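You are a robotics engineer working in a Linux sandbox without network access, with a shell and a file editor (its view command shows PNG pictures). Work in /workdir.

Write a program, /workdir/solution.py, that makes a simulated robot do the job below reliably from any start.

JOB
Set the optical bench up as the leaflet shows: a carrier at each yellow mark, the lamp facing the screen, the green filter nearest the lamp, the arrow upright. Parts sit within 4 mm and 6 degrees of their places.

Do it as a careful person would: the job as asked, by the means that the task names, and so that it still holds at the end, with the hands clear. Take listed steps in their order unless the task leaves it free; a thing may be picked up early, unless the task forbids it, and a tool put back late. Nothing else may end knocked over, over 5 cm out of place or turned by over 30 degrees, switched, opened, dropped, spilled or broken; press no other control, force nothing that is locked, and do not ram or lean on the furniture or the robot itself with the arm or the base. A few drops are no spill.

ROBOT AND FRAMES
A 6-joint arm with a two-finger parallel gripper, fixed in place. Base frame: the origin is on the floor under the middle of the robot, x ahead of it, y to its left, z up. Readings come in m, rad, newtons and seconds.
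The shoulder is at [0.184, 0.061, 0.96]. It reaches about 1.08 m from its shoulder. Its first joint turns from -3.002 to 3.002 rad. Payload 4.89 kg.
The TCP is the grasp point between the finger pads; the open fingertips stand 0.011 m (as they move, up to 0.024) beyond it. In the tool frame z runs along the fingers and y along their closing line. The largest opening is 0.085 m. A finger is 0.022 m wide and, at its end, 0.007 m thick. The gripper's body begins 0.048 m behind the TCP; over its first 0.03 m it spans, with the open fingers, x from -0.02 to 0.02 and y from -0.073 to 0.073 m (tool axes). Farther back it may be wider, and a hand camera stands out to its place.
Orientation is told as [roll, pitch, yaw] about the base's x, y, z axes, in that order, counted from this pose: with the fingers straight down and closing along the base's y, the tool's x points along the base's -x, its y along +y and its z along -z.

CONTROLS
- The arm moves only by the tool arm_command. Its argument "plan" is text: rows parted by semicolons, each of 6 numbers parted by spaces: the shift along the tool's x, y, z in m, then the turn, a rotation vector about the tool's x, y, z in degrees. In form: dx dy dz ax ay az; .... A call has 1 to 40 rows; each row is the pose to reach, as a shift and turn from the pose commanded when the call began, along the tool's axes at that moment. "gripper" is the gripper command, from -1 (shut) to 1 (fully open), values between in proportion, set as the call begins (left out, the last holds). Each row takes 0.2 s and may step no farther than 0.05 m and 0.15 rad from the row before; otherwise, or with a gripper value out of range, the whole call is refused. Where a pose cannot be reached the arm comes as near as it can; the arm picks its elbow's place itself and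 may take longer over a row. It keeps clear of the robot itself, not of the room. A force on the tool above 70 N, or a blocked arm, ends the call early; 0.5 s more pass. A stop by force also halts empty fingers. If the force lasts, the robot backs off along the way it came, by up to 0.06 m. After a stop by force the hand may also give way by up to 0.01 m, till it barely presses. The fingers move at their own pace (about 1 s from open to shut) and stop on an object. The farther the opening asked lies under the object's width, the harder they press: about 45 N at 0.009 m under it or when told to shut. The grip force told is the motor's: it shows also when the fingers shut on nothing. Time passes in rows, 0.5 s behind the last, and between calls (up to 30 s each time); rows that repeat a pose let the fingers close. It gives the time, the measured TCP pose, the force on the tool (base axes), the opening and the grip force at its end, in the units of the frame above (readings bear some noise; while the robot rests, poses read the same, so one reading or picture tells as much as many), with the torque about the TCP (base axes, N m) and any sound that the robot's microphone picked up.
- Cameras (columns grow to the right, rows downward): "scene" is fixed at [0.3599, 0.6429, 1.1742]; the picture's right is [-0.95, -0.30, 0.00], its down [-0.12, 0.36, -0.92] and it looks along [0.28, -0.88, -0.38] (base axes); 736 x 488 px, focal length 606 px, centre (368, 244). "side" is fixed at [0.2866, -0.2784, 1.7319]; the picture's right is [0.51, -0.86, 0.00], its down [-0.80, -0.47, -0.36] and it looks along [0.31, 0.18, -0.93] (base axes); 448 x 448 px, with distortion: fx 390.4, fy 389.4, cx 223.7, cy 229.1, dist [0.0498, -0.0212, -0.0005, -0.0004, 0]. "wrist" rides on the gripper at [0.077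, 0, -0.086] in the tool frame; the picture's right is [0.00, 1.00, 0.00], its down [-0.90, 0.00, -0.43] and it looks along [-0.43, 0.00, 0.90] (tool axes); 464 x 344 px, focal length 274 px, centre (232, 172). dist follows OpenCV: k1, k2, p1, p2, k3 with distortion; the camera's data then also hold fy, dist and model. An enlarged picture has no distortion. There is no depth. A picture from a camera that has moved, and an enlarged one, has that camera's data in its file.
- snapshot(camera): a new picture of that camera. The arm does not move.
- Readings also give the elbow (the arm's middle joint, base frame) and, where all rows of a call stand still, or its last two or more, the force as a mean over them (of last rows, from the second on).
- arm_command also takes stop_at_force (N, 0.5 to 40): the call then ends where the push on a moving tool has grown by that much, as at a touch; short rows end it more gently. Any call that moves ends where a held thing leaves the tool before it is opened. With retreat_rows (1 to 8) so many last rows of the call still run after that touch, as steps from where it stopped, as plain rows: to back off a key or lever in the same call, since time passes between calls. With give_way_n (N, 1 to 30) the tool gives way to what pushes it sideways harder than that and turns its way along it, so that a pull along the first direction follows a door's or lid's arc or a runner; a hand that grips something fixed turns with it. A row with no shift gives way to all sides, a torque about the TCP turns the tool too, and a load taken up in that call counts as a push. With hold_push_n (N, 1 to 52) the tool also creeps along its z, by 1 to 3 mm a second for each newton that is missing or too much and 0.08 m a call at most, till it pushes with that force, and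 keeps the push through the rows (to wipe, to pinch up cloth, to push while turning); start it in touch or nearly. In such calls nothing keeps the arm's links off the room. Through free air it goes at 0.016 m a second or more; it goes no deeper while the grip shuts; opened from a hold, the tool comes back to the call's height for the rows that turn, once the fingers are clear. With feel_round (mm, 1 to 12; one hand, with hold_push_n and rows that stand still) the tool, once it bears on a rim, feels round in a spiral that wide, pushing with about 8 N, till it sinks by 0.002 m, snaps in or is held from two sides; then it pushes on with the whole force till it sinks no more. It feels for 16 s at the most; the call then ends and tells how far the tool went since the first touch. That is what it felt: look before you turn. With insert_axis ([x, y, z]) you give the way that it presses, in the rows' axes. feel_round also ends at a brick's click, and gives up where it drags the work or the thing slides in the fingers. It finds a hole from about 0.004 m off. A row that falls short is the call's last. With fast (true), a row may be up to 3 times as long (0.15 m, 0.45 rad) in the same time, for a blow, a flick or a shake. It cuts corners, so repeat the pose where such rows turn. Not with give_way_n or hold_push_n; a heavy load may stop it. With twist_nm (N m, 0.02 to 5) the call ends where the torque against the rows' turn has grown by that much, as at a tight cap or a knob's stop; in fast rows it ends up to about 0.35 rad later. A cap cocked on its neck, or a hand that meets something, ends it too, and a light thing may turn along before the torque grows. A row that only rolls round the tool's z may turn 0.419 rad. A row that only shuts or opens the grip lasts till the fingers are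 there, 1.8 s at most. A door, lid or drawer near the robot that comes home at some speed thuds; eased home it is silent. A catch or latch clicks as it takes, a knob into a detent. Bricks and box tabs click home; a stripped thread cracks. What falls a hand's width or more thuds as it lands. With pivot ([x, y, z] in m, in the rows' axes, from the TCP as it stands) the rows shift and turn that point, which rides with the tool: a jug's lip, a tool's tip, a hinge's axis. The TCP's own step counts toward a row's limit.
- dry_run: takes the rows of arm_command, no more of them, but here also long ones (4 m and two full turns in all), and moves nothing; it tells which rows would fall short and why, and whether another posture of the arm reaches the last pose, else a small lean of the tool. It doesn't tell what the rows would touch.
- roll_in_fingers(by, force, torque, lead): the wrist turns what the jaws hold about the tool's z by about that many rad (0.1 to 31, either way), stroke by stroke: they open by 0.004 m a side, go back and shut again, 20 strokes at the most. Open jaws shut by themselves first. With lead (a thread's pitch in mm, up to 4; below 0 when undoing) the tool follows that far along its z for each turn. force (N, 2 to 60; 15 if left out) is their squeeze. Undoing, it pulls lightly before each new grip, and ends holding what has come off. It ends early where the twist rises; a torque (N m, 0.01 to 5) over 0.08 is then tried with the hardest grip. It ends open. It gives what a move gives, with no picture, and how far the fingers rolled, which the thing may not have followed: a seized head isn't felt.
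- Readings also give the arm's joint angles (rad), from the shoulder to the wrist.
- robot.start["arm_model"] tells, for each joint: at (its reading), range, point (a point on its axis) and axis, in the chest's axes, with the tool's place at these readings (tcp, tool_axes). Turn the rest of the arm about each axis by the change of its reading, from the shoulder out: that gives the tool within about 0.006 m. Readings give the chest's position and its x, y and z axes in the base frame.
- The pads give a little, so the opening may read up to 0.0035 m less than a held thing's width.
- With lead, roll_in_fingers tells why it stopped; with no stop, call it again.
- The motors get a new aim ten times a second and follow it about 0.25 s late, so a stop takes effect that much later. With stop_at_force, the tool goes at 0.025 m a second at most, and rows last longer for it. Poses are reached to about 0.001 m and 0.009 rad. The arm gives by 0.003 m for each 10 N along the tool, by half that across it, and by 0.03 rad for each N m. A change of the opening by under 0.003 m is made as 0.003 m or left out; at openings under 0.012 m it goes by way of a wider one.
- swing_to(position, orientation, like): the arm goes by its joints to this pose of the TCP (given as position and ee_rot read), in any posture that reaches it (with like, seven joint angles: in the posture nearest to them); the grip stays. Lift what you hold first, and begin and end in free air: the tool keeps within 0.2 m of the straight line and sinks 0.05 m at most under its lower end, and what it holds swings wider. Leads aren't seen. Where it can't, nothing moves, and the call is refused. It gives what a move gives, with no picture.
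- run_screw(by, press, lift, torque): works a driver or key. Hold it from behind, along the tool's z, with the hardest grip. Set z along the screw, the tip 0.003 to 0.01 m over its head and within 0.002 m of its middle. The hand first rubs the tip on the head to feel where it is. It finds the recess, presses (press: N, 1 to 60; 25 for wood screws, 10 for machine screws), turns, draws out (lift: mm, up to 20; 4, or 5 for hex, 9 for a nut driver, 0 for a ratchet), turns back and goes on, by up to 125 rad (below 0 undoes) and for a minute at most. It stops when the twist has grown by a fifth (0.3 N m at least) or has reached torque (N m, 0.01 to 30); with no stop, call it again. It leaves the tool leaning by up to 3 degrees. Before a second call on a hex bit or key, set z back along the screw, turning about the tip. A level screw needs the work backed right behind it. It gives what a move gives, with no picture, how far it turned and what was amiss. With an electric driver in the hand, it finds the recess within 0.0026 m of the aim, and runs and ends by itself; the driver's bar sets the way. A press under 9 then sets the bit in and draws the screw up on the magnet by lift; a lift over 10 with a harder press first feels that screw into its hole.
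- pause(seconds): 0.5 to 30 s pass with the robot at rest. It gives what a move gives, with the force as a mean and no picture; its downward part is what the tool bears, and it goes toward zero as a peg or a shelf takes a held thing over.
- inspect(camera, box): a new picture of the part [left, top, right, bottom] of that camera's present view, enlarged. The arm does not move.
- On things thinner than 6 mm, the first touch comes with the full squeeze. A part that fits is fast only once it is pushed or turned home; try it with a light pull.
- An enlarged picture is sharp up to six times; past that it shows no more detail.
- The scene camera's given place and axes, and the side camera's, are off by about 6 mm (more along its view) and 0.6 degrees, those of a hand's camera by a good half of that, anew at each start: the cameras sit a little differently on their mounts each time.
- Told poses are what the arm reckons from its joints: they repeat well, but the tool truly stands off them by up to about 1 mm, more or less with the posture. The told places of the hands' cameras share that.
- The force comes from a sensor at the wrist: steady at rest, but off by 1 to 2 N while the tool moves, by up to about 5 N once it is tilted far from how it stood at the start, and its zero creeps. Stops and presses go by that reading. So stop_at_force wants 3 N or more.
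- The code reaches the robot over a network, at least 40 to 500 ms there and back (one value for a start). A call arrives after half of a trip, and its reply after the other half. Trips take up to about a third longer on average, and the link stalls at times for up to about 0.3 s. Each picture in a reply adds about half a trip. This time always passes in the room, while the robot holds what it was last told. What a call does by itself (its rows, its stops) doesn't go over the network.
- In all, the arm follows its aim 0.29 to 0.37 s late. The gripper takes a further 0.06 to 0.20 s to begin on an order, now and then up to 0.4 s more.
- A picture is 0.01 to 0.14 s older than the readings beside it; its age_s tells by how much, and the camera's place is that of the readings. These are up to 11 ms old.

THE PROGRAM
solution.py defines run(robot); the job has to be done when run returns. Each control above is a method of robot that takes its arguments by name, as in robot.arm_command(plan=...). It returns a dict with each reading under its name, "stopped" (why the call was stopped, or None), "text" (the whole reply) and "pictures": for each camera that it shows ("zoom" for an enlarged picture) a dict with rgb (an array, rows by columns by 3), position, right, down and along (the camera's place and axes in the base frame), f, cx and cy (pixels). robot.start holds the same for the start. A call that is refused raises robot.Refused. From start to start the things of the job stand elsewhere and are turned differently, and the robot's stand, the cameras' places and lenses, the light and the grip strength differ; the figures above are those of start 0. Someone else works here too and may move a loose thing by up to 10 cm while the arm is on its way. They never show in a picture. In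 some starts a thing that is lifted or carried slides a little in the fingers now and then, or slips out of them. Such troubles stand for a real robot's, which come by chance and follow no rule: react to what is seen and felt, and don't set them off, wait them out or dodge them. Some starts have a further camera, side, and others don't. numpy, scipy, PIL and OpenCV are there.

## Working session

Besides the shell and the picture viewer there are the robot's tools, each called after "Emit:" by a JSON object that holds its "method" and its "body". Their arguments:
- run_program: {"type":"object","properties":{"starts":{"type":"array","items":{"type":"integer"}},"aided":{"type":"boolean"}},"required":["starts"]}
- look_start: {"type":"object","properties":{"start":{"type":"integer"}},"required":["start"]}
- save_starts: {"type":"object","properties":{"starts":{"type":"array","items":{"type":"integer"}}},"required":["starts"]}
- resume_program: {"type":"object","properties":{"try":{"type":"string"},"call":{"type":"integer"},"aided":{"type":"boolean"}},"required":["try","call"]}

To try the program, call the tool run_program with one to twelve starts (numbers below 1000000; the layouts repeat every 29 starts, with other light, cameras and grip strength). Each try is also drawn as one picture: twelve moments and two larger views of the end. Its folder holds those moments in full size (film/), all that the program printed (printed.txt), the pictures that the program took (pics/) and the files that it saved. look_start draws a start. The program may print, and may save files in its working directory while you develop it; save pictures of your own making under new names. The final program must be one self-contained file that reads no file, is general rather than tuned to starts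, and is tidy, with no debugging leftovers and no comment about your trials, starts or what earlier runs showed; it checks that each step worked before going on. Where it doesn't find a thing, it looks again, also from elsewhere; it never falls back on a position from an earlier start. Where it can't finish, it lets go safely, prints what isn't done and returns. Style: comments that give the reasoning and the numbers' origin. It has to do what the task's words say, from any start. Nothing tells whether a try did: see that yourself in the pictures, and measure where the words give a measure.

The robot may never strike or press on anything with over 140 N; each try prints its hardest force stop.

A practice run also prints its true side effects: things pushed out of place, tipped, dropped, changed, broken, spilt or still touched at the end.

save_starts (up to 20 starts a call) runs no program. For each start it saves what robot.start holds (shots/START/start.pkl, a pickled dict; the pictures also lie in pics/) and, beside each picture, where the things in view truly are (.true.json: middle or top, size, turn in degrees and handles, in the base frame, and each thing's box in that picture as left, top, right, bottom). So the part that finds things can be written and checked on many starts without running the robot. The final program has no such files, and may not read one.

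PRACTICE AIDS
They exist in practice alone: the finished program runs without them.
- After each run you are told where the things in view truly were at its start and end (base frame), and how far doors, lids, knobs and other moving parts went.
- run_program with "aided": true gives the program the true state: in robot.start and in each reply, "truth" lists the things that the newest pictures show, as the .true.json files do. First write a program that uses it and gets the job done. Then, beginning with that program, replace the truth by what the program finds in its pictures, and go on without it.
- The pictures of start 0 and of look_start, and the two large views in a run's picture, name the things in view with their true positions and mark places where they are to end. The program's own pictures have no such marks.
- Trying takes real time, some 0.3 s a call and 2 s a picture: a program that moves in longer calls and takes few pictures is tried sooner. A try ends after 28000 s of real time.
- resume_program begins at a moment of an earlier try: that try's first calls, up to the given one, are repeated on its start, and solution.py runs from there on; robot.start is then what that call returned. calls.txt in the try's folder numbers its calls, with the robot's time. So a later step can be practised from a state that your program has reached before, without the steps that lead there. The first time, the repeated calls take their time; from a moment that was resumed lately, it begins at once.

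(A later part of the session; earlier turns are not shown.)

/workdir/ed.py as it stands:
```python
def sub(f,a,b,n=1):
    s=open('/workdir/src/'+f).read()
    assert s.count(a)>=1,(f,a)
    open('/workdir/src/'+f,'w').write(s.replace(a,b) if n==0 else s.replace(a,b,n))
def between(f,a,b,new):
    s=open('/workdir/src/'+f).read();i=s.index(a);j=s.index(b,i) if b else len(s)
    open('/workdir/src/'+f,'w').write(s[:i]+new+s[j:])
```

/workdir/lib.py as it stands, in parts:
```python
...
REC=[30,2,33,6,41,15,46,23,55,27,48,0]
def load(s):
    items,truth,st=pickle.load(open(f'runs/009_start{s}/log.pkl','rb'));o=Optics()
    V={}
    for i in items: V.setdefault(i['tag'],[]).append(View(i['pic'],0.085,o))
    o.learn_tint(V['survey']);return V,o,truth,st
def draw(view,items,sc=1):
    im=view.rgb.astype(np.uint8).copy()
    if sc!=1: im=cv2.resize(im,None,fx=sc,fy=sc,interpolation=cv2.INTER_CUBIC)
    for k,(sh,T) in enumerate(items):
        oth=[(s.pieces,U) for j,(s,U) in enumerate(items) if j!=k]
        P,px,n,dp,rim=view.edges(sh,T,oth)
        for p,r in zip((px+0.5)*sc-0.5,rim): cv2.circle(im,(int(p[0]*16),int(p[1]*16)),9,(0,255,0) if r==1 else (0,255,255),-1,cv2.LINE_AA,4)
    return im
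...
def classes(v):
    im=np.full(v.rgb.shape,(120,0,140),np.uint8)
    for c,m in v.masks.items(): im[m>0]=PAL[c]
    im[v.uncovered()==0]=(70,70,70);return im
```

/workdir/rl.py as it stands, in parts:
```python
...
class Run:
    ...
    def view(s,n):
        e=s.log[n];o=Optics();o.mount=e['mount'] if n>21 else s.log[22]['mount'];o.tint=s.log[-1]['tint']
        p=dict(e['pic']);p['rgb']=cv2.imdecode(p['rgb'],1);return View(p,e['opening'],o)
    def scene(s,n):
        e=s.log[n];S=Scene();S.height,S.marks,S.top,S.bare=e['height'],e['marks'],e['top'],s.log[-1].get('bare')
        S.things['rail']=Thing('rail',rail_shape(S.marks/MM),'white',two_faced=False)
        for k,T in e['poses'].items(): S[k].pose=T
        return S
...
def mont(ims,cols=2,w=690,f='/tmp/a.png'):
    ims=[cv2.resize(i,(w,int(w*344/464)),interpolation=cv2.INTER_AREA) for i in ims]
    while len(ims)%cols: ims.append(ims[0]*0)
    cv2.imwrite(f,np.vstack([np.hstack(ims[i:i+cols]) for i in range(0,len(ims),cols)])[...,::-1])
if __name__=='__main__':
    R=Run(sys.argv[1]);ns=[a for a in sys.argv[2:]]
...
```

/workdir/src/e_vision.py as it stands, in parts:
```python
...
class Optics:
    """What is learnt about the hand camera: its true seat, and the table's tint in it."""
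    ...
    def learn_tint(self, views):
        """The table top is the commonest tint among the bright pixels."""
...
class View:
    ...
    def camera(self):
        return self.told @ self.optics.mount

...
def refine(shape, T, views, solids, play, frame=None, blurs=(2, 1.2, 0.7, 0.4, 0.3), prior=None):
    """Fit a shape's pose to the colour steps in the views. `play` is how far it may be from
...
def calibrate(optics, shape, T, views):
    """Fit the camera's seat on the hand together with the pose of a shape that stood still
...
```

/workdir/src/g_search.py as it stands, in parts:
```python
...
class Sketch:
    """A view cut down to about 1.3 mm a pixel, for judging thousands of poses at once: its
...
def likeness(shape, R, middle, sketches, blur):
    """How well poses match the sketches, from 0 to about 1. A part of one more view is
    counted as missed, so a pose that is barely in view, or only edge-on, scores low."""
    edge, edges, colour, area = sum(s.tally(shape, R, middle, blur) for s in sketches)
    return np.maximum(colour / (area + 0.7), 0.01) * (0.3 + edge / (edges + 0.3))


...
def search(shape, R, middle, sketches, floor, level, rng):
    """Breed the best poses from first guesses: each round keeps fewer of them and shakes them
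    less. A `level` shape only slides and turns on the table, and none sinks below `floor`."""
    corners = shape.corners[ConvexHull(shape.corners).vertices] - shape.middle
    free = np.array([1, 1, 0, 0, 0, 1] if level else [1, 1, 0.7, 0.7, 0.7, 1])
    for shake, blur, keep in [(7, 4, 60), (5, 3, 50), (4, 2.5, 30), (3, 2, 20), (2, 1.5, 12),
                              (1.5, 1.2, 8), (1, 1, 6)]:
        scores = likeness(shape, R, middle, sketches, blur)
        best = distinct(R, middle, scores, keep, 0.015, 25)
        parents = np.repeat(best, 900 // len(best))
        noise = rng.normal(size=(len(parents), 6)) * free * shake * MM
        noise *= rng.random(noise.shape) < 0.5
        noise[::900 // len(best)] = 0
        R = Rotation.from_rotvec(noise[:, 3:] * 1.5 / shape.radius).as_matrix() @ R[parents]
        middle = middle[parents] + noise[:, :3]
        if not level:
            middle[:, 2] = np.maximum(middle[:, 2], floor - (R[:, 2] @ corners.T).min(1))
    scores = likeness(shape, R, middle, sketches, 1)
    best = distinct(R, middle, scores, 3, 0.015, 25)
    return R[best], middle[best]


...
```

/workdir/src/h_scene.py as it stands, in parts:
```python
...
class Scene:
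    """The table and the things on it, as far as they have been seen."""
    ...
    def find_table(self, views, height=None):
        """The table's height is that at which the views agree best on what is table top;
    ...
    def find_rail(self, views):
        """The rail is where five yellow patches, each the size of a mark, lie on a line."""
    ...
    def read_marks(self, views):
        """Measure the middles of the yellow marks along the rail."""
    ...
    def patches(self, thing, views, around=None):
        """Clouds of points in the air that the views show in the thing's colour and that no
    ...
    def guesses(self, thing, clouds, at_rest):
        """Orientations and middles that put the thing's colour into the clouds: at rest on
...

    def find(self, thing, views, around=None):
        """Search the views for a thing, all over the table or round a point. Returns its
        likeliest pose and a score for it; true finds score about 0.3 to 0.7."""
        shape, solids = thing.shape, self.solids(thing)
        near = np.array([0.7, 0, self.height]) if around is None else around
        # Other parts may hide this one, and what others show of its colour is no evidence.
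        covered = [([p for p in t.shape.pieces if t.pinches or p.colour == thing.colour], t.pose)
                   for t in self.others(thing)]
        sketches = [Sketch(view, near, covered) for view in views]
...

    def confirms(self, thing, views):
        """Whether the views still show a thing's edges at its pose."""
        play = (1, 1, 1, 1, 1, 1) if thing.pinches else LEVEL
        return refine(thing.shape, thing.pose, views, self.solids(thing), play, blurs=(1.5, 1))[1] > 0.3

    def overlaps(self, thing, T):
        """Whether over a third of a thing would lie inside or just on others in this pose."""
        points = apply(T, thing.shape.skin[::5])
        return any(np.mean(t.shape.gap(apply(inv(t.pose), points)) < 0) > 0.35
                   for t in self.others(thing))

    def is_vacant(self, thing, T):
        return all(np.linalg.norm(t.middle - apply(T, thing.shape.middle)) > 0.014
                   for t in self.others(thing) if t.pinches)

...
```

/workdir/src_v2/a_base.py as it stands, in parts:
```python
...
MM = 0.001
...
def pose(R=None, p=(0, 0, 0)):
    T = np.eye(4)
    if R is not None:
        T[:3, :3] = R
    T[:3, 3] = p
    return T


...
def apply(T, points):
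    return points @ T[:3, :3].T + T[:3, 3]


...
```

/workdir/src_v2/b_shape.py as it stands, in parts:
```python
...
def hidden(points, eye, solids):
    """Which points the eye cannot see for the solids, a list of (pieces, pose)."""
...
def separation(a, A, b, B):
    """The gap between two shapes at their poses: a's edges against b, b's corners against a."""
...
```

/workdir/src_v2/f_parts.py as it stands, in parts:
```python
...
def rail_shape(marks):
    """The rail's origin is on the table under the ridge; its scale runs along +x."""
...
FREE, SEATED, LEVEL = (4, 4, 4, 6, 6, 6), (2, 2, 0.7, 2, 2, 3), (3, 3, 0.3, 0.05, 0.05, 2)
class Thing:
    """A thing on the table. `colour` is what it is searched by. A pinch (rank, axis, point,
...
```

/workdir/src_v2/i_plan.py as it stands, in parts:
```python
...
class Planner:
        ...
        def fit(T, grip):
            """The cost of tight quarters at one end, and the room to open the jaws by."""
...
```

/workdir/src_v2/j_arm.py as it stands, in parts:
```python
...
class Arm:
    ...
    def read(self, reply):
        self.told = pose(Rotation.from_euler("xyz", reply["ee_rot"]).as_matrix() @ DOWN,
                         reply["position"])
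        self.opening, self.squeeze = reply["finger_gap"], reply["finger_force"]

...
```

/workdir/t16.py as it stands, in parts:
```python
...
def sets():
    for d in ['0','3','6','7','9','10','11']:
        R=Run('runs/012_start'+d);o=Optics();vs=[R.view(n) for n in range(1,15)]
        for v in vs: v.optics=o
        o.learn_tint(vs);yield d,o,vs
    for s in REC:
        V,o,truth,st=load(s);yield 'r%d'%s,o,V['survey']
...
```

View /tmp/m0.png

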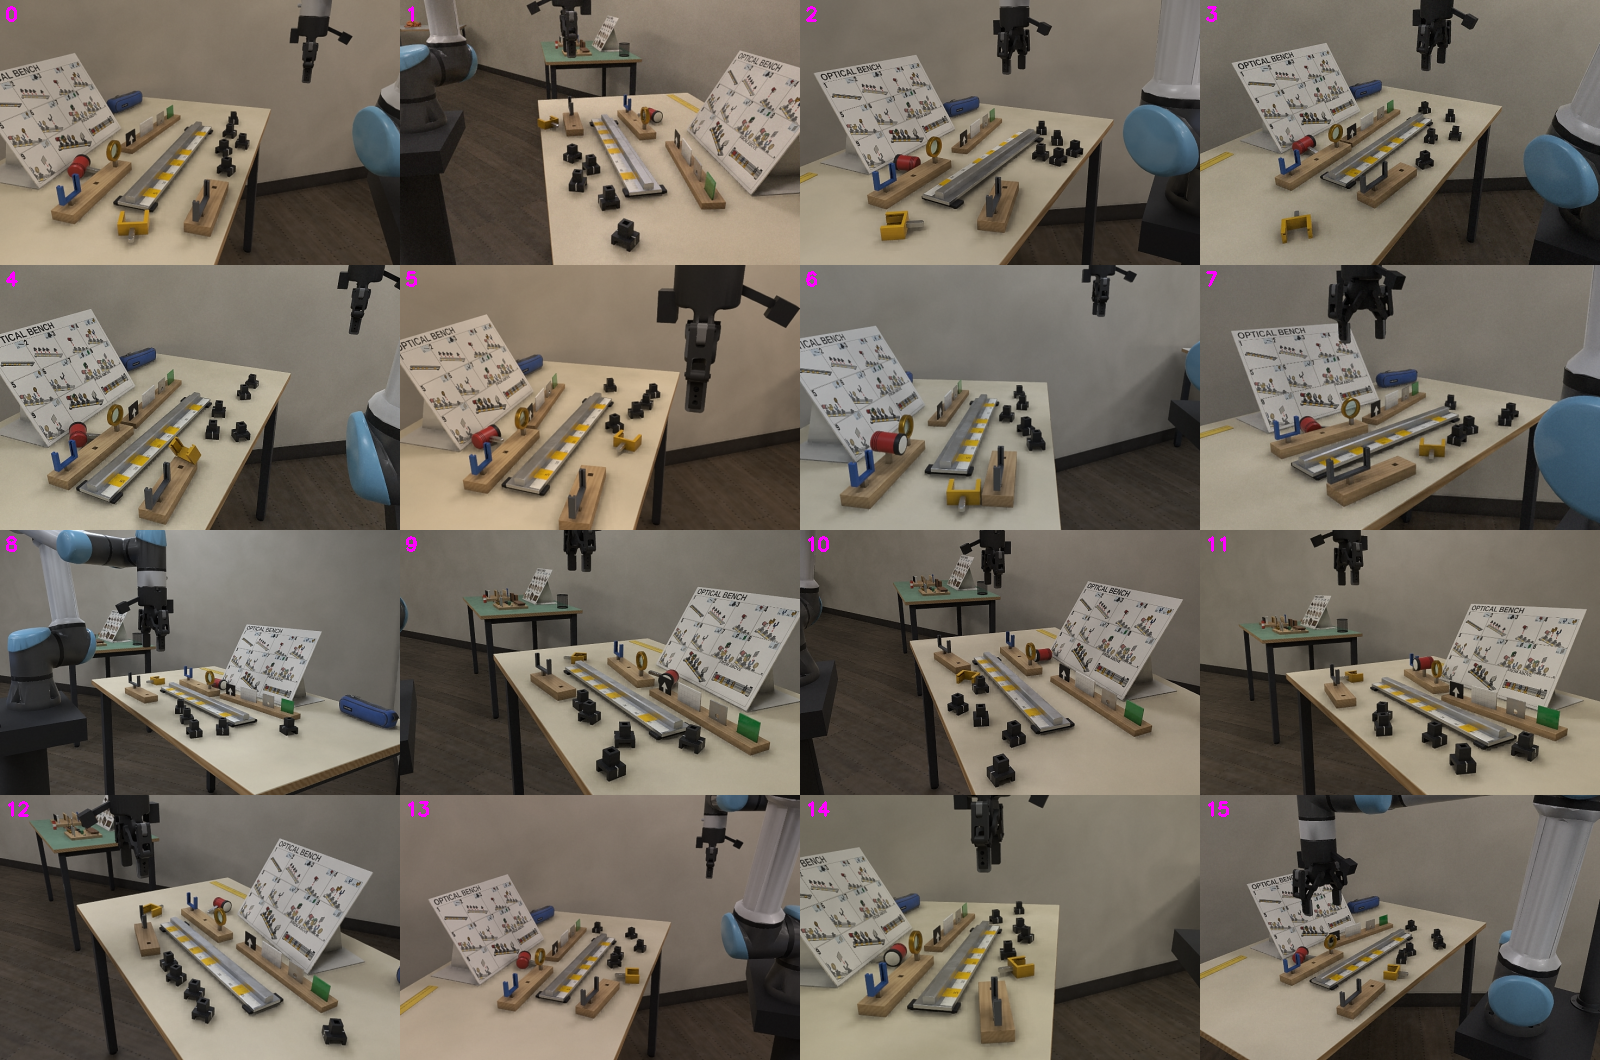

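View /tmp/m1.png

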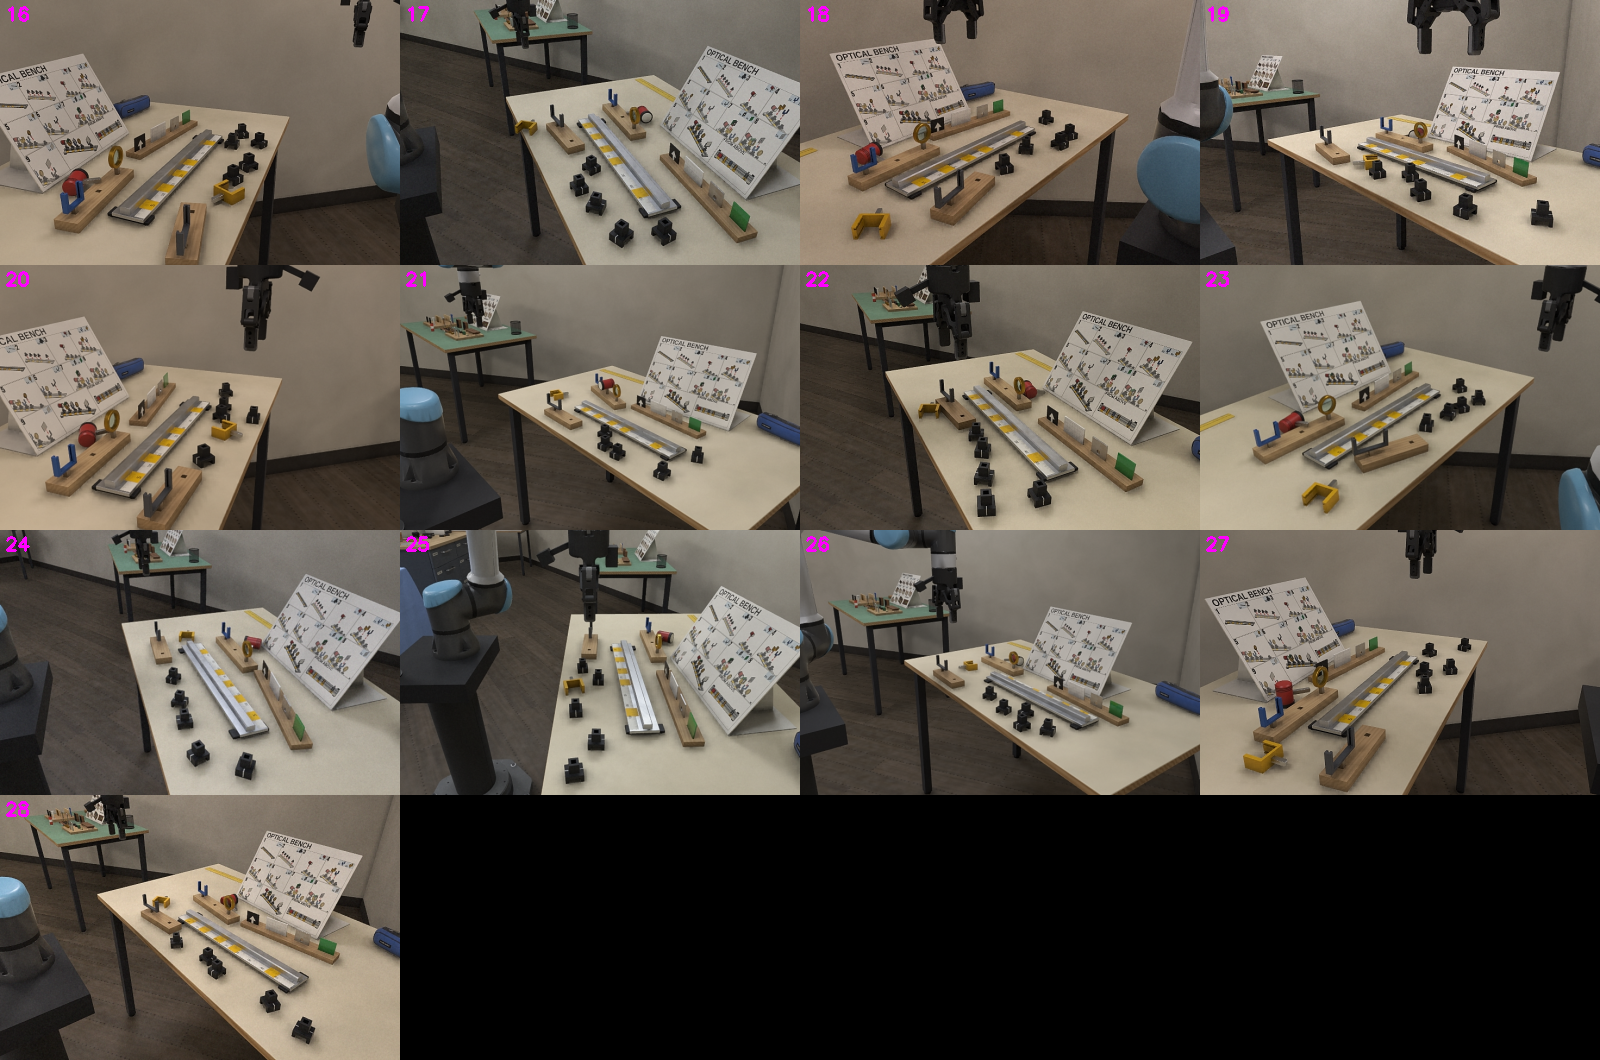

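```bash
cd /workdir; cat > /tmp/e.py <<'E'
exec(open('/workdir/ed.py').read())
between('h_scene.py','    def find(self, thing','    def confirms(','''    def plausibility(self, thing, T, views):
        """From 1 down to 0 for a pose that is mostly hidden, since its few edges match too
        easily; and halved if it rests neither on the table nor on another thing."""
        shape, others = thing.shape, self.others(thing)
        points = apply(T, shape.probes[::len(shape.probes) // 40])
        shown = 1 - np.mean([hidden(points, v.camera[:3, 3], self.solids(thing)) for v in views])
        flat = (thing.rests[:, 2] @ T[2, :3]).max() > 0.97
        borne = (flat and apply(T, shape.corners)[:, 2].min() < self.height + 0.004
                 or any(separation(shape, T, t.shape, t.pose) < 0.003 for t in others))
        return min(1, shown / 0.45) * (1 if borne else 0.5)

    def find(self, thing, views, around=None, but_not=()):
        """Search the views for a thing, all over the table or round a point, `but_not` near
        some points. Returns its likeliest pose and a score; true finds score 0.25 to 0.7."""
        shape, solids = thing.shape, self.solids(thing)
        near = np.array([0.7, 0, self.height]) if around is None else around

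        def covers(eye):
            """Nearer parts may hide this one, and what others show of its colour is no evidence."""
            depth = np.inf if around is None else np.linalg.norm(around - eye)
            return [([p for p in t.shape.pieces if p.colour == thing.colour or t.pinches
                      and np.linalg.norm(apply(t.pose, p.middle) - eye) < depth], t.pose)
                    for t in self.others(thing)]

        sketches = [Sketch(view, near, covers(view.camera[:3, 3])) for view in views]

        def rate(poses, blur):
            return likeness(shape, np.array([T[:3, :3] for T in poses]),
                            np.array([apply(T, shape.middle) for T in poses]), sketches, blur)

        def allowed(point):
            return all(np.linalg.norm(point - other) > 0.035 for other in but_not)

        def judged(T, play, favour):
            T, quality = refine(shape, T, views, solids, play, blurs=(2, 1.3, 0.8, 0.5))
            favour *= self.plausibility(thing, T, views) * allowed(apply(T, shape.middle))
            return T, favour * quality * np.sqrt(rate([T], 1)[0])

        # A seat hides some of a part's colour, and is where it most likely is.
        seats = [T for T in self.seats(thing) if self.is_vacant(thing, T)
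                 and (around is None or np.linalg.norm(apply(T, shape.middle) - around) < 0.075)]
        found = [(None, 0) if thing.pose is None else judged(thing.pose, thing.play, 1.1)]
        if seats:
            found += [judged(seats[k], SEATED, 1.3) for k in np.argsort(-rate(seats, 2))[:3]]
        clouds = self.patches(thing, views, around) if max(s for _, s in found) < 0.45 else []
        clouds = [cloud for cloud in clouds if allowed(cloud.mean(0))]
        bred = []
        for at_rest in (True, False)[:bool(clouds) * (1 + bool(thing.pinches))]:
            R, middle = map(np.vstack, zip(*bred, *self.guesses(thing, clouds, at_rest)))
            bred.append(search(shape, R, middle, sketches, self.height, at_rest, self.rng))
            poses = [pose(R, middle - R @ shape.middle) for R, middle in zip(*bred[-1])]
            found += [judged(T, thing.play, 1 if at_rest else 0.9)
                      for T in poses if not self.overlaps(thing, T)]
        best = max(found, key=lambda fit: fit[1])[0]
        if best is not None and thing.lookalikes:
            poses = [best @ change for change in thing.lookalikes]
            found += [judged(poses[k], thing.play, 1) for k in np.argsort(-rate(poses, 1.5))[:3]]
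        return max(found, key=lambda fit: fit[1])

''')
E
python3 /tmp/e.py; cat > t17.py <<'E'
exec(open('rl.py').read().split("if __name__")[0])
for d in sys.argv[1:]:
    R=Run('runs/012_start'+d);S0=R.scene(22);o=Optics();o.tint=R.log[-1]['tint'];o.mount=R.log[22]['mount'].copy()
    vs=[R.view(n) for n in range(1,15)]
    for v in vs: v.optics=o
    S=Scene();S.things['rail']=S0['rail'];S.marks=S0.marks;S.find_table(vs,S0.height)
    for t in S.things.values():
        if t.pose is None:
            t0=time.time();T,s=S.find(t,vs);t.pose=T
            print(d,t.name,'%.2f'%s,t.middle,'tilt %.0f yaw %.1f'%(np.degrees(np.arccos(min(1,T[2,2]))),np.degrees(np.arctan2(T[1,0],T[0,0]))),'pl %.2f'%S.plausibility(t,T,vs),'%.1fs'%(time.time()-t0),flush=True)
E
python3 t17.py 6; python3 -c "
import json
for t in json.load(open('/workdir/shots/6/pics/000_scene.true.json')): print({k:v for k,v in t.items() if k not in ('box','size')}) if 'holder' in t['name'] or 'lens' in t['name'] else 0"
```

```text
6 leaflet 0.25 [1.0236 0.0211 0.8727] tilt 0 yaw -93.0 pl 1.00 2.7s
6 rack 0.54 [ 0.8439 -0.2401  0.7491] tilt 0 yaw -90.4 pl 1.00 2.1s
6 long holder 0.37 [0.8676 0.2005 0.7527] tilt 0 yaw 85.5 pl 1.00 1.8s
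6 short holder 0.47 [0.6312 0.2067 0.7525] tilt 0 yaw 91.4 pl 1.00 1.7s
6 arrow 0.57 [ 0.8444 -0.1052  0.7717] tilt 2 yaw -90.2 pl 1.00 1.3s
6 screen 0.35 [ 0.8436 -0.1999  0.7743] tilt 1 yaw -90.7 pl 1.00 5.1s
6 filter 0.48 [ 0.8442 -0.3753  0.7716] tilt 2 yaw -90.8 pl 0.93 1.2s
6 aperture 0.25 [ 0.8423 -0.2954  0.7713] tilt 1 yaw -90.0 pl 1.00 4.1s
6 single frame 0.59 [0.875  0.2924 0.7848] tilt 1 yaw 85.4 pl 1.00 1.5s
6 lens 0.57 [0.8613 0.1107 0.7925] tilt 1 yaw 85.4 pl 1.00 2.1s
6 double frame 0.45 [0.6902 0.2928 0.7552] tilt 90 yaw 6.2 pl 1.00 5.8s
6 lamp 0.67 [0.8648 0.2009 0.7893] tilt 3 yaw 85.9 pl 1.00 2.5s
6 wide frame 0.65 [0.6301 0.2629 0.7845] tilt 0 yaw 91.1 pl 1.00 1.6s
6 carrier 1 0.45 [ 0.5908 -0.0506  0.7625] tilt 1 yaw 32.4 pl 1.00 4.8s
6 carrier 2 0.44 [ 0.6263 -0.3901  0.7622] tilt 1 yaw -79.8 pl 1.00 5.0s
6 carrier 3 0.41 [ 0.6513 -0.1462  0.7615] tilt 2 yaw -97.4 pl 1.00 3.9s
6 carrier 4 0.43 [0.5632 0.041  0.7622] tilt 1 yaw 103.4 pl 1.00 3.8s
6 carrier 5 0.40 [ 0.6085 -0.2614  0.7619] tilt 1 yaw 175.1 pl 1.00 4.4sTraceback (most recent call last):
  File "<string>", line 3, in <module>
    for t in json.load(open('/workdir/shots/6/pics/000_scene.true.json')): print({k:v for k,v in t.items() if k not in ('box','size')}) if 'holder' in t['name'] or 'lens' in t['name'] else 0
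                                                                                                                                                       ~^^^^^^^^
TypeError: string indices must be integers, not 'str'
```

```bash
cd /workdir; python3 -c "
import json
d=json.load(open('/workdir/shots/6/pics/000_scene.true.json'));print(type(d),list(d)[:30] if isinstance(d,dict) else '')
import pprint;pprint.pprint(d if not isinstance(d,dict) else {k:(v if not isinstance(v,list) else v[:30]) for k,v in d.items()},width=220,compact=True)" | cut -c1-220 | head -30; grep -h "find leaflet" runs/012_*/printed.txt | head -20; cat t9.py | head -30
```

```text
<class 'dict'> ['time_s', 'things']
{'things': [{'box': [229, 238, 367, 390], 'centre': [0.741, -0.052, 0.757], 'foot_top_z': [0.74, 0.774], 'name': 'bench rail', 'size': [0.51, 0.1, 0.034], 'tilt': 0, 'yaw': -90.0},
            {'box': [417, 303, 452, 343], 'centre': [0.562, 0.04, 0.762], 'foot_top_z': [0.74, 0.784], 'name': 'rail carrier', 'size': [0.036, 0.04, 0.044], 'tilt': 0, 'yaw': -76.0},
            {'box': [398, 278, 433, 316], 'centre': [0.59, -0.052, 0.762], 'foot_top_z': [0.74, 0.784], 'name': 'rail carrier', 'size': [0.036, 0.04, 0.044], 'tilt': 0, 'yaw': -148.0},
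            {'box': [366, 258, 395, 290], 'centre': [0.65, -0.147, 0.762], 'foot_top_z': [0.74, 0.784], 'name': 'rail carrier', 'size': [0.036, 0.04, 0.044], 'tilt': 0, 'yaw': 82.0},
            {'box': [398, 239, 421, 268], 'centre': [0.609, -0.262, 0.762], 'foot_top_z': [0.74, 0.784], 'name': 'rail carrier', 'size': [0.036, 0.04, 0.044], 'tilt': 0, 'yaw': -7.0},
            {'box': [393, 221, 415, 246], 'centre': [0.626, -0.391, 0.762], 'foot_top_z': [0.74, 0.784], 'name': 'rail carrier', 'size': [0.036, 0.04, 0.044], 'tilt': 0, 'yaw': 99.0},
            {'box': [88, 340, 138, 411], 'centre': [0.874, 0.291, 0.784], 'foot_top_z': [0.745, 0.823], 'name': 'single frame', 'size': [0.059, 0.012, 0.078], 'tilt': 0, 'yaw': -94.0},
            {'box': [129, 305, 198, 367], 'centre': [0.864, 0.2, 0.789], 'foot_top_z': [0.743, 0.834], 'name': 'bench lamp', 'size': [0.045, 0.062, 0.088], 'tilt': 3, 'yaw': -94.0},
            {'box': [181, 275, 209, 334], 'centre': [0.86, 0.11, 0.791], 'foot_top_z': [0.745, 0.838], 'name': 'mounted lens', 'size': [0.056, 0.012, 0.093], 'tilt': 0, 'yaw': -94.0},
            {'box': [355, 333, 376, 416], 'centre': [0.629, 0.262, 0.784], 'foot_top_z': [0.745, 0.823], 'name': 'wide frame', 'size': [0.089, 0.012, 0.078], 'tilt': 0, 'yaw': -89.0},
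            {'box': [269, 394, 333, 455], 'centre': [0.689, 0.292, 0.754], 'foot_top_z': [0.74, 0.768], 'name': 'double frame', 'size': [0.059, 0.028, 0.078], 'tilt': 90, 'yaw': 6.0},
            {'box': [252, 250, 263, 286], 'centre': [0.843, -0.106, 0.771], 'foot_top_z': [0.743, 0.799], 'name': 'arrow target', 'size': [0.05, 0.003, 0.056], 'tilt': 2, 'yaw': -90.0},
            {'box': [265, 230, 279, 269], 'centre': [0.843, -0.201, 0.773], 'foot_top_z': [0.743, 0.803], 'name': 'picture screen', 'size': [0.08, 0.003, 0.06], 'tilt': 2, 'yaw': -90.0},
            {'box': [282, 221, 290, 250], 'centre': [0.842, -0.296, 0.771], 'foot_top_z': [0.743, 0.799], 'name': 'aperture plate', 'size': [0.05, 0.003, 0.056], 'tilt': 2, 'yaw': -90.0},
            {'box': [290, 211, 298, 238], 'centre': [0.844, -0.376, 0.771], 'foot_top_z': [0.743, 0.799], 'name': 'colour filter', 'size': [0.05, 0.003, 0.056], 'tilt': 2, 'yaw': -90.0}],
 'time_s': 0.0}
  48.4|  44   find leaflet v14 0.23 ([1.0287, -0.2203, 0.8684], 0)
  41.3|   8   find leaflet v14 0.06 ([0.9798, -0.2138, 0.8742], 0)
  43.7|  48   find leaflet v14 0.13 ([1.0124, -0.1138, 0.8764], 0)
  67.2|  57   find leaflet v14 0.22 ([0.9596, -0.1663, 0.8725], 0)
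  39.8|  47   find leaflet v14 0.26 ([1.0051, -0.143, 0.8698], 0)
  49.3|   7   find leaflet v14 0.34 ([0.9268, -0.0784, 0.8687], 0)
  42.0|  46   find leaflet v14 0.11 ([1.0349, -0.1494, 0.8779], 0)
  64.9|  55   find leaflet v14 0.11 ([1.007, -0.147, 0.8722], 0)
 595.0| 147   find leaflet v119 0.11 ([1.0613, -0.2134, 0.8722], 0)
1165.5| 201   find leaflet v220 0.65 ([0.9864, -0.1922, 0.8725], 0)
  38.3|   8   find leaflet v14 0.53 ([1.0548, -0.1979, 0.8751], 0)
  52.3|  49   find leaflet v14 0.27 ([1.0172, -0.1508, 0.8654], 0)
  46.5|  43   find leaflet v14 0.21 ([0.9807, -0.1456, 0.8708], 0)
  42.8|   7   find leaflet v14 0.09 ([0.9133, -0.0846, 0.8698], 0)
  40.1|  45   find leaflet v14 0.39 ([0.964, -0.0832, 0.8796], 0)
from lib import *
V,o,truth,st=load(0);K=Kinematics(st);o=Optics()
def mkview(T):
    C=T@CAMERA
    return View(dict(rgb=np.zeros((344,464,3),np.uint8),right=C[:3,0],down=C[:3,1],along=C[:3,2],position=C[:3,3],f=274.4,cx=232,cy=172),0.085,o)
def P(az,r,tilt,z,yaw=0): return pose(turn(Z,az+yaw)@turn(Y,-tilt)@DOWN,turn(Z,az)@[r,0,z]+[0.06,0,0])
G=grid(np.arange(0.40,1.0,0.02),np.arange(-0.68,0.40,0.02),[0.78])[:,:,0];pts=G.reshape(-1,3)
ok=np.hypot(pts[:,0]-0.06,pts[:,1])<1.06
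def cover(poses):
    D=[]
    for T in poses:
        if K.inverse(T) is None: print('unreach',T[:3,3])
        v=mkview(T);u,w=np.clip(v.project(pts)[0]+.5,0,v.size-1).astype(int).T
        seen=cv2.erode(v.uncovered(),np.ones((31,31)))[w,u]>0
        d=v.camera[:3,3]-pts;seen&=np.linalg.norm(d,axis=1)<0.75
        D.append(unit(d)*seen[:,None])
    D=np.array(D);n=(np.abs(D).sum(2)>0).sum(0);dots=np.einsum('apk,bpk->abp',D,D);dots[dots==0]=1
    ang=np.degrees(np.arccos(np.clip(dots.min((0,1)),-1,1)))
    print(len(poses),'count pct',np.percentile(n[ok],[0,2,10,50]),'angle',np.percentile(ang[ok],[0,2,10,50]).round())
    return n.reshape(G.shape[:2]),ang.reshape(G.shape[:2])
cover([P(az,r,t,1.10) for az in(25,0,-25,-50) for r,t in((0.4,0),(0.64,18))])
for z in(1.10,1.16):
  for rs in [((0.38,10),(0.66,10)),((0.36,15),(0.68,0)),((0.36,20),(0.68,5)),((0.4,20),(0.70,5)),((0.36,20),(0.72,-5))]:
    print(z,rs,end=' ');n,a=cover([P(az,r,t,z) for az in(28,13,-2,-17,-32,-47) for r,t in rs])
for z in(1.10,1.16):
  for rs in [((0.36,12),(0.55,10),(0.74,0)),((0.36,20),(0.55,-10),(0.74,0))]:
    print(z,rs,end=' ');n,a=cover([P(az,r,t,z) for az in(25,6,-12,-30,-48) for r,t in rs])
```

```bash
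cd /workdir; cat > /tmp/e.py <<'E'
exec(open('/workdir/ed.py').read())
sub('g_search.py','''        middle = middle[parents] + noise[:, :3]
        if not level:
''','''        middle = middle[parents] + noise[:, :3]
        if level:       # these are long, and only their ends tell where they lie lengthwise
            middle += R[:, :, 0] * rng.permutation(noise[:, :1]) * shape.radius / 0.04
        else:
''')
E
grep -n "level" src/g_search.py src/h_scene.py | head; cat > t18.py <<'E'
exec(open('rl.py').read().split("if __name__")[0])
import json,os
def prepared():
    if os.path.exists('/tmp/prep.pkl'): P=pickle.load(open('/tmp/prep.pkl','rb'))
    else: P={}
    for d in ['0','3','6','7','9','10','11']+['r%d'%s for s in REC]:
        if d[0]=='r':
            V,o,_,_=load(int(d[1:]));vs=V['survey'];extra=[v for k in V if k!='survey' and 'rail' in str(k) for v in V[k]]
        else:
            R=Run('runs/012_start'+d);o=Optics();vs=[R.view(n) for n in range(1,21)]
            for v in vs: v.optics=o
            vs,extra=vs[:14],vs[14:];o.learn_tint(vs)
        S=Scene()
        if d not in P:
            S.find_table(vs);S.find_rail(vs)
            for _ in range(2):
                S['rail'].pose=calibrate(o,S['rail'].shape,S['rail'].pose,vs+extra);S.read_marks(vs)
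            P[d]=o.mount,S['rail'].pose,S.marks;pickle.dump(P,open('/tmp/prep.pkl','wb'))
        o.mount,T,S.marks=P[d];S.things['rail']=Thing('rail',rail_shape(S.marks/MM),'white',two_faced=False);S['rail'].pose=T
        S.find_table(vs,T[2,3])
        yield d,S,vs
if __name__=='__main__':
  for d,S,vs in prepared():
    t0=time.time();out=[]
    for n in ['leaflet','rack','long holder','short holder']:
        T,s=S.find(S[n],vs);S[n].pose=T;out.append('%s %.2f (%.3f %.3f %.0f)'%(n[:4],s,*S[n].middle[:2],np.degrees(np.arctan2(T[1,0],T[0,0]))))
    print(d,len(vs),*out,'%.0fs'%(time.time()-t0),flush=True)
E
python3 t18.py
```

```text
src/g_search.py:123:def search(shape, R, middle, sketches, floor, level, rng):
src/g_search.py:125:    less. A `level` shape only slides and turns on the table, and none sinks below `floor`."""
src/g_search.py:127:    free = np.array([1, 1, 0, 0, 0, 1] if level else [1, 1, 0.7, 0.7, 0.7, 1])
src/g_search.py:138:        if not level:
0 14 leaf 0.58 (1.024 -0.110 -88) rack 0.51 (0.834 -0.322 -95) long 0.42 (0.805 0.061 90) shor 0.43 (0.526 0.049 -89) 8s
3 14 leaf 0.20 (0.979 -0.144 -92) rack 0.55 (0.773 -0.255 93) long 0.55 (0.754 0.060 90) shor 0.49 (0.522 0.046 -96) 9s
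6 14 leaf 0.26 (1.015 -0.150 -93) rack 0.54 (0.844 -0.240 -90) long 0.37 (0.868 0.201 -94) shor 0.48 (0.631 0.207 91) 8s
7 14 leaf 0.14 (1.021 -0.176 -90) rack 0.45 (0.796 -0.350 -77) long 0.40 (0.756 -0.016 84) shor 0.37 (0.504 0.055 -96) 11s
9 14 leaf 0.46 (0.968 -0.077 -93) rack 0.44 (0.761 -0.259 91) long 0.42 (0.772 0.092 83) shor 0.35 (0.509 0.067 -82) 11s
10 14 leaf 0.22 (0.959 -0.161 -90) rack 0.54 (0.811 -0.292 94) long 0.56 (0.751 0.061 89) shor 0.55 (0.523 0.123 -78) 10s
11 14 leaf 0.19 (1.005 -0.120 -89) rack 0.51 (0.820 -0.268 -83) long 0.40 (0.844 0.081 79) shor 0.47 (0.532 0.075 -99) 8s
r30 8 leaf 0.18 (0.968 -0.187 -94) rack 0.45 (0.787 -0.339 -98) long 0.48 (0.743 0.016 93) shor 0.54 (0.529 0.055 89) 5s
r2 8 leaf 0.17 (0.928 -0.175 -88) rack 0.49 (0.743 -0.279 99) long 0.48 (0.704 0.111 90) shor 0.50 (0.454 0.119 106) 5s
r33 8 leaf 0.09 (1.018 -0.203 -93) rack 0.44 (0.824 -0.377 95) long 0.45 (0.802 -0.058 90) shor 0.38 (0.575 -0.020 95) 7s
r6 8 leaf 0.19 (1.021 -0.073 -93) rack 0.40 (0.843 -0.240 -90) long 0.39 (0.867 0.201 85) shor 0.46 (0.631 0.207 91) 7s
r41 8 leaf 0.23 (1.037 -0.142 -96) rack 0.41 (0.877 -0.292 -91) long 0.52 (0.854 0.059 90) shor 0.52 (0.640 0.054 76) 8s
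r15 8 leaf 0.43 (0.971 -0.185 -90) rack 0.41 (0.808 -0.317 -101) long 0.49 (0.756 0.009 90) shor 0.55 (0.485 0.079 96) 7s
r46 8 leaf 0.15 (0.937 -0.271 -87) rack 0.44 (0.769 -0.396 -94) long 0.47 (0.759 0.027 -92) shor 0.51 (0.535 -0.005 96) 6s
r23 8 leaf 0.43 (1.099 -0.313 -90) rack 0.35 (0.930 -0.398 96) long 0.41 (0.907 -0.016 87) shor 0.38 (0.667 -0.106 -112) 5s
r55 8 leaf 0.40 (1.026 -0.213 -90) rack 0.40 (0.893 -0.415 87) long 0.51 (0.886 0.068 90) shor 0.53 (0.617 0.060 88) 6s
r27 8 leaf 0.43 (1.000 -0.126 -89) rack 0.43 (0.853 -0.236 -99) long 0.50 (0.798 0.107 89) shor 0.56 (0.592 0.206 92) 6s
r48 8 leaf 0.23 (1.073 -0.029 -87) rack 0.33 (0.887 -0.175 -105) long 0.41 (0.856 0.160 90) shor 0.45 (0.597 0.221 78) 5s
r0 8 leaf 0.15 (1.024 0.008 -88) rack 0.39 (0.835 -0.322 -95) long 0.45 (0.806 0.061 90) shor 0.48 (0.526 0.048 91) 5s
```

```bash
cd /workdir; sed -i 's|middle += R\[:, :, 0\] \* rng.permutation(noise\[:, :1\]) \* shape.radius / 0.04|middle += R[:, :, 0] * (1, 1, 0) * rng.permutation(noise[:, :1]) * (shape.radius / 0.03 - 1)|; s|if level:       # these are long, and only their ends tell where they lie lengthwise|if level:       # only its ends tell where a long thing lies lengthwise|' /tmp/e.py; python3 /tmp/e.py; python3 t18.py | cut -c1-40; cat > /tmp/t.py <<'E'
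exec(open('t18.py').read().split("if __name__=='__main__':\n  for")[0])
for d,S,vs in prepared():
    if d=='7':
        T,s=S.find(S['leaflet'],vs);mont([draw(vs[k],[(S['leaflet'].shape,T)]) for k in (8,10,12)]+[classes(vs[k]) for k in (8,10,12)],3,464);break
E
python3 /tmp/t.py 2>&1 || (cp /tmp/t.py tt.py; python3 tt.py)
```

```text
0 14 leaf 0.58 (1.024 -0.110 -88) rack 0
3 14 leaf 0.52 (0.974 -0.149 -89) rack 0
6 14 leaf 0.59 (1.020 -0.043 -93) rack 0
7 14 leaf 0.51 (0.976 -0.163 -91) rack 0
9 14 leaf 0.46 (0.968 -0.077 -93) rack 0
10 14 leaf 0.49 (0.959 -0.104 -90) rack 
11 14 leaf 0.20 (1.004 -0.104 -89) rack 
r30 8 leaf 0.46 (0.962 -0.272 -94) rack 
r2 8 leaf 0.49 (0.925 -0.084 -88) rack 0
r33 8 leaf 0.44 (1.018 -0.244 -88) rack 
r6 8 leaf 0.46 (1.022 -0.043 -93) rack 0
r41 8 leaf 0.47 (1.041 -0.138 -99) rack 
r15 8 leaf 0.43 (0.971 -0.185 -90) rack 
r46 8 leaf 0.46 (0.933 -0.258 -92) rack 
r23 8 leaf 0.43 (1.099 -0.313 -90) rack 
r55 8 leaf 0.40 (1.026 -0.213 -90) rack 
r27 8 leaf 0.43 (1.001 -0.126 -89) rack 
r48 8 leaf 0.37 (1.073 -0.044 -87) rack 
r0 8 leaf 0.42 (1.028 -0.109 -88) rack 0
```

View /tmp/a.png

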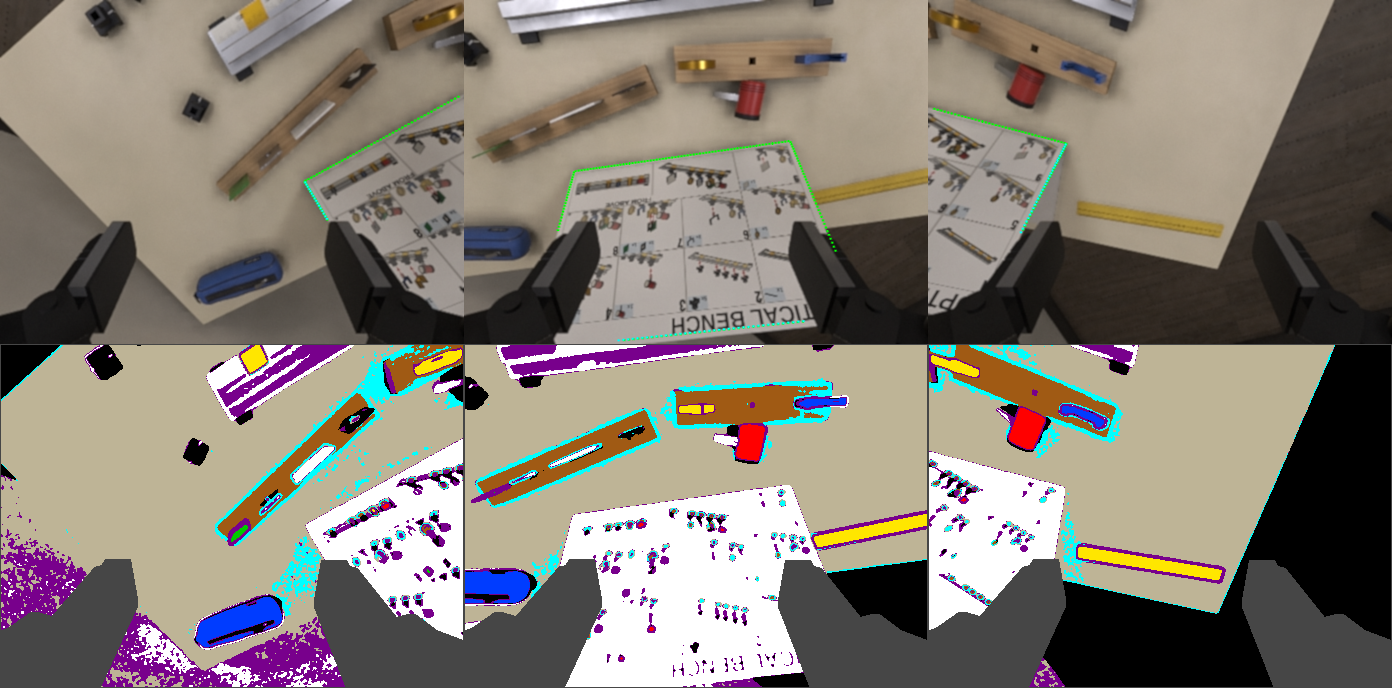

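```bash
cd /workdir; sed -n 123,146p src/g_search.py; cat > tt.py <<'E'
exec(open('t18.py').read().split("if __name__=='__main__':\n  for")[0])
for d,S,vs in prepared():
    if d=='11':
        for k in range(5):
            T,s=S.find(S['leaflet'],vs);print(s,apply(T,S['leaflet'].shape.middle))
        mont([draw(vs[k],[(S['leaflet'].shape,T)]) for k in (9,11,13)]+[classes(vs[k]) for k in (9,11,13)],3,464);break
E
python3 tt.py
```

```text
def search(shape, R, middle, sketches, floor, level, rng):
    """Breed the best poses from first guesses: each round keeps fewer of them and shakes them
    less. A `level` shape only slides and turns on the table, and none sinks below `floor`."""
    corners = shape.corners[ConvexHull(shape.corners).vertices] - shape.middle
    free = np.array([1, 1, 0, 0, 0, 1] if level else [1, 1, 0.7, 0.7, 0.7, 1])
    for shake, blur, keep in [(7, 4, 60), (5, 3, 50), (4, 2.5, 30), (3, 2, 20), (2, 1.5, 12),
                              (1.5, 1.2, 8), (1, 1, 6)]:
        scores = likeness(shape, R, middle, sketches, blur)
        best = distinct(R, middle, scores, keep, 0.015, 25)
        parents = np.repeat(best, 900 // len(best))
        noise = rng.normal(size=(len(parents), 6)) * free * shake * MM
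        noise *= rng.random(noise.shape) < 0.5
        noise[::900 // len(best)] = 0
        R = Rotation.from_rotvec(noise[:, 3:] * 1.5 / shape.radius).as_matrix() @ R[parents]
        middle = middle[parents] + noise[:, :3]
        if level:       # only its ends tell where a long thing lies lengthwise
            middle += R[:, :, 0] * (1, 1, 0) * rng.permutation(noise[:, :1]) * (shape.radius / 0.03 - 1)
        else:
            middle[:, 2] = np.maximum(middle[:, 2], floor - (R[:, 2] @ corners.T).min(1))
    scores = likeness(shape, R, middle, sketches, 1)
    best = distinct(R, middle, scores, 3, 0.015, 25)
    return R[best], middle[best]


0.20466134916920736 [ 1.0045 -0.104   0.8723]
0.5333348981534337 [ 0.9992 -0.1097  0.8725]
0.2825074915464294 [ 1.0012 -0.1403  0.8724]
0.28236892687670856 [ 1.0012 -0.1397  0.8724]
0.5324711762268086 [ 0.9992 -0.1097  0.8725]
```

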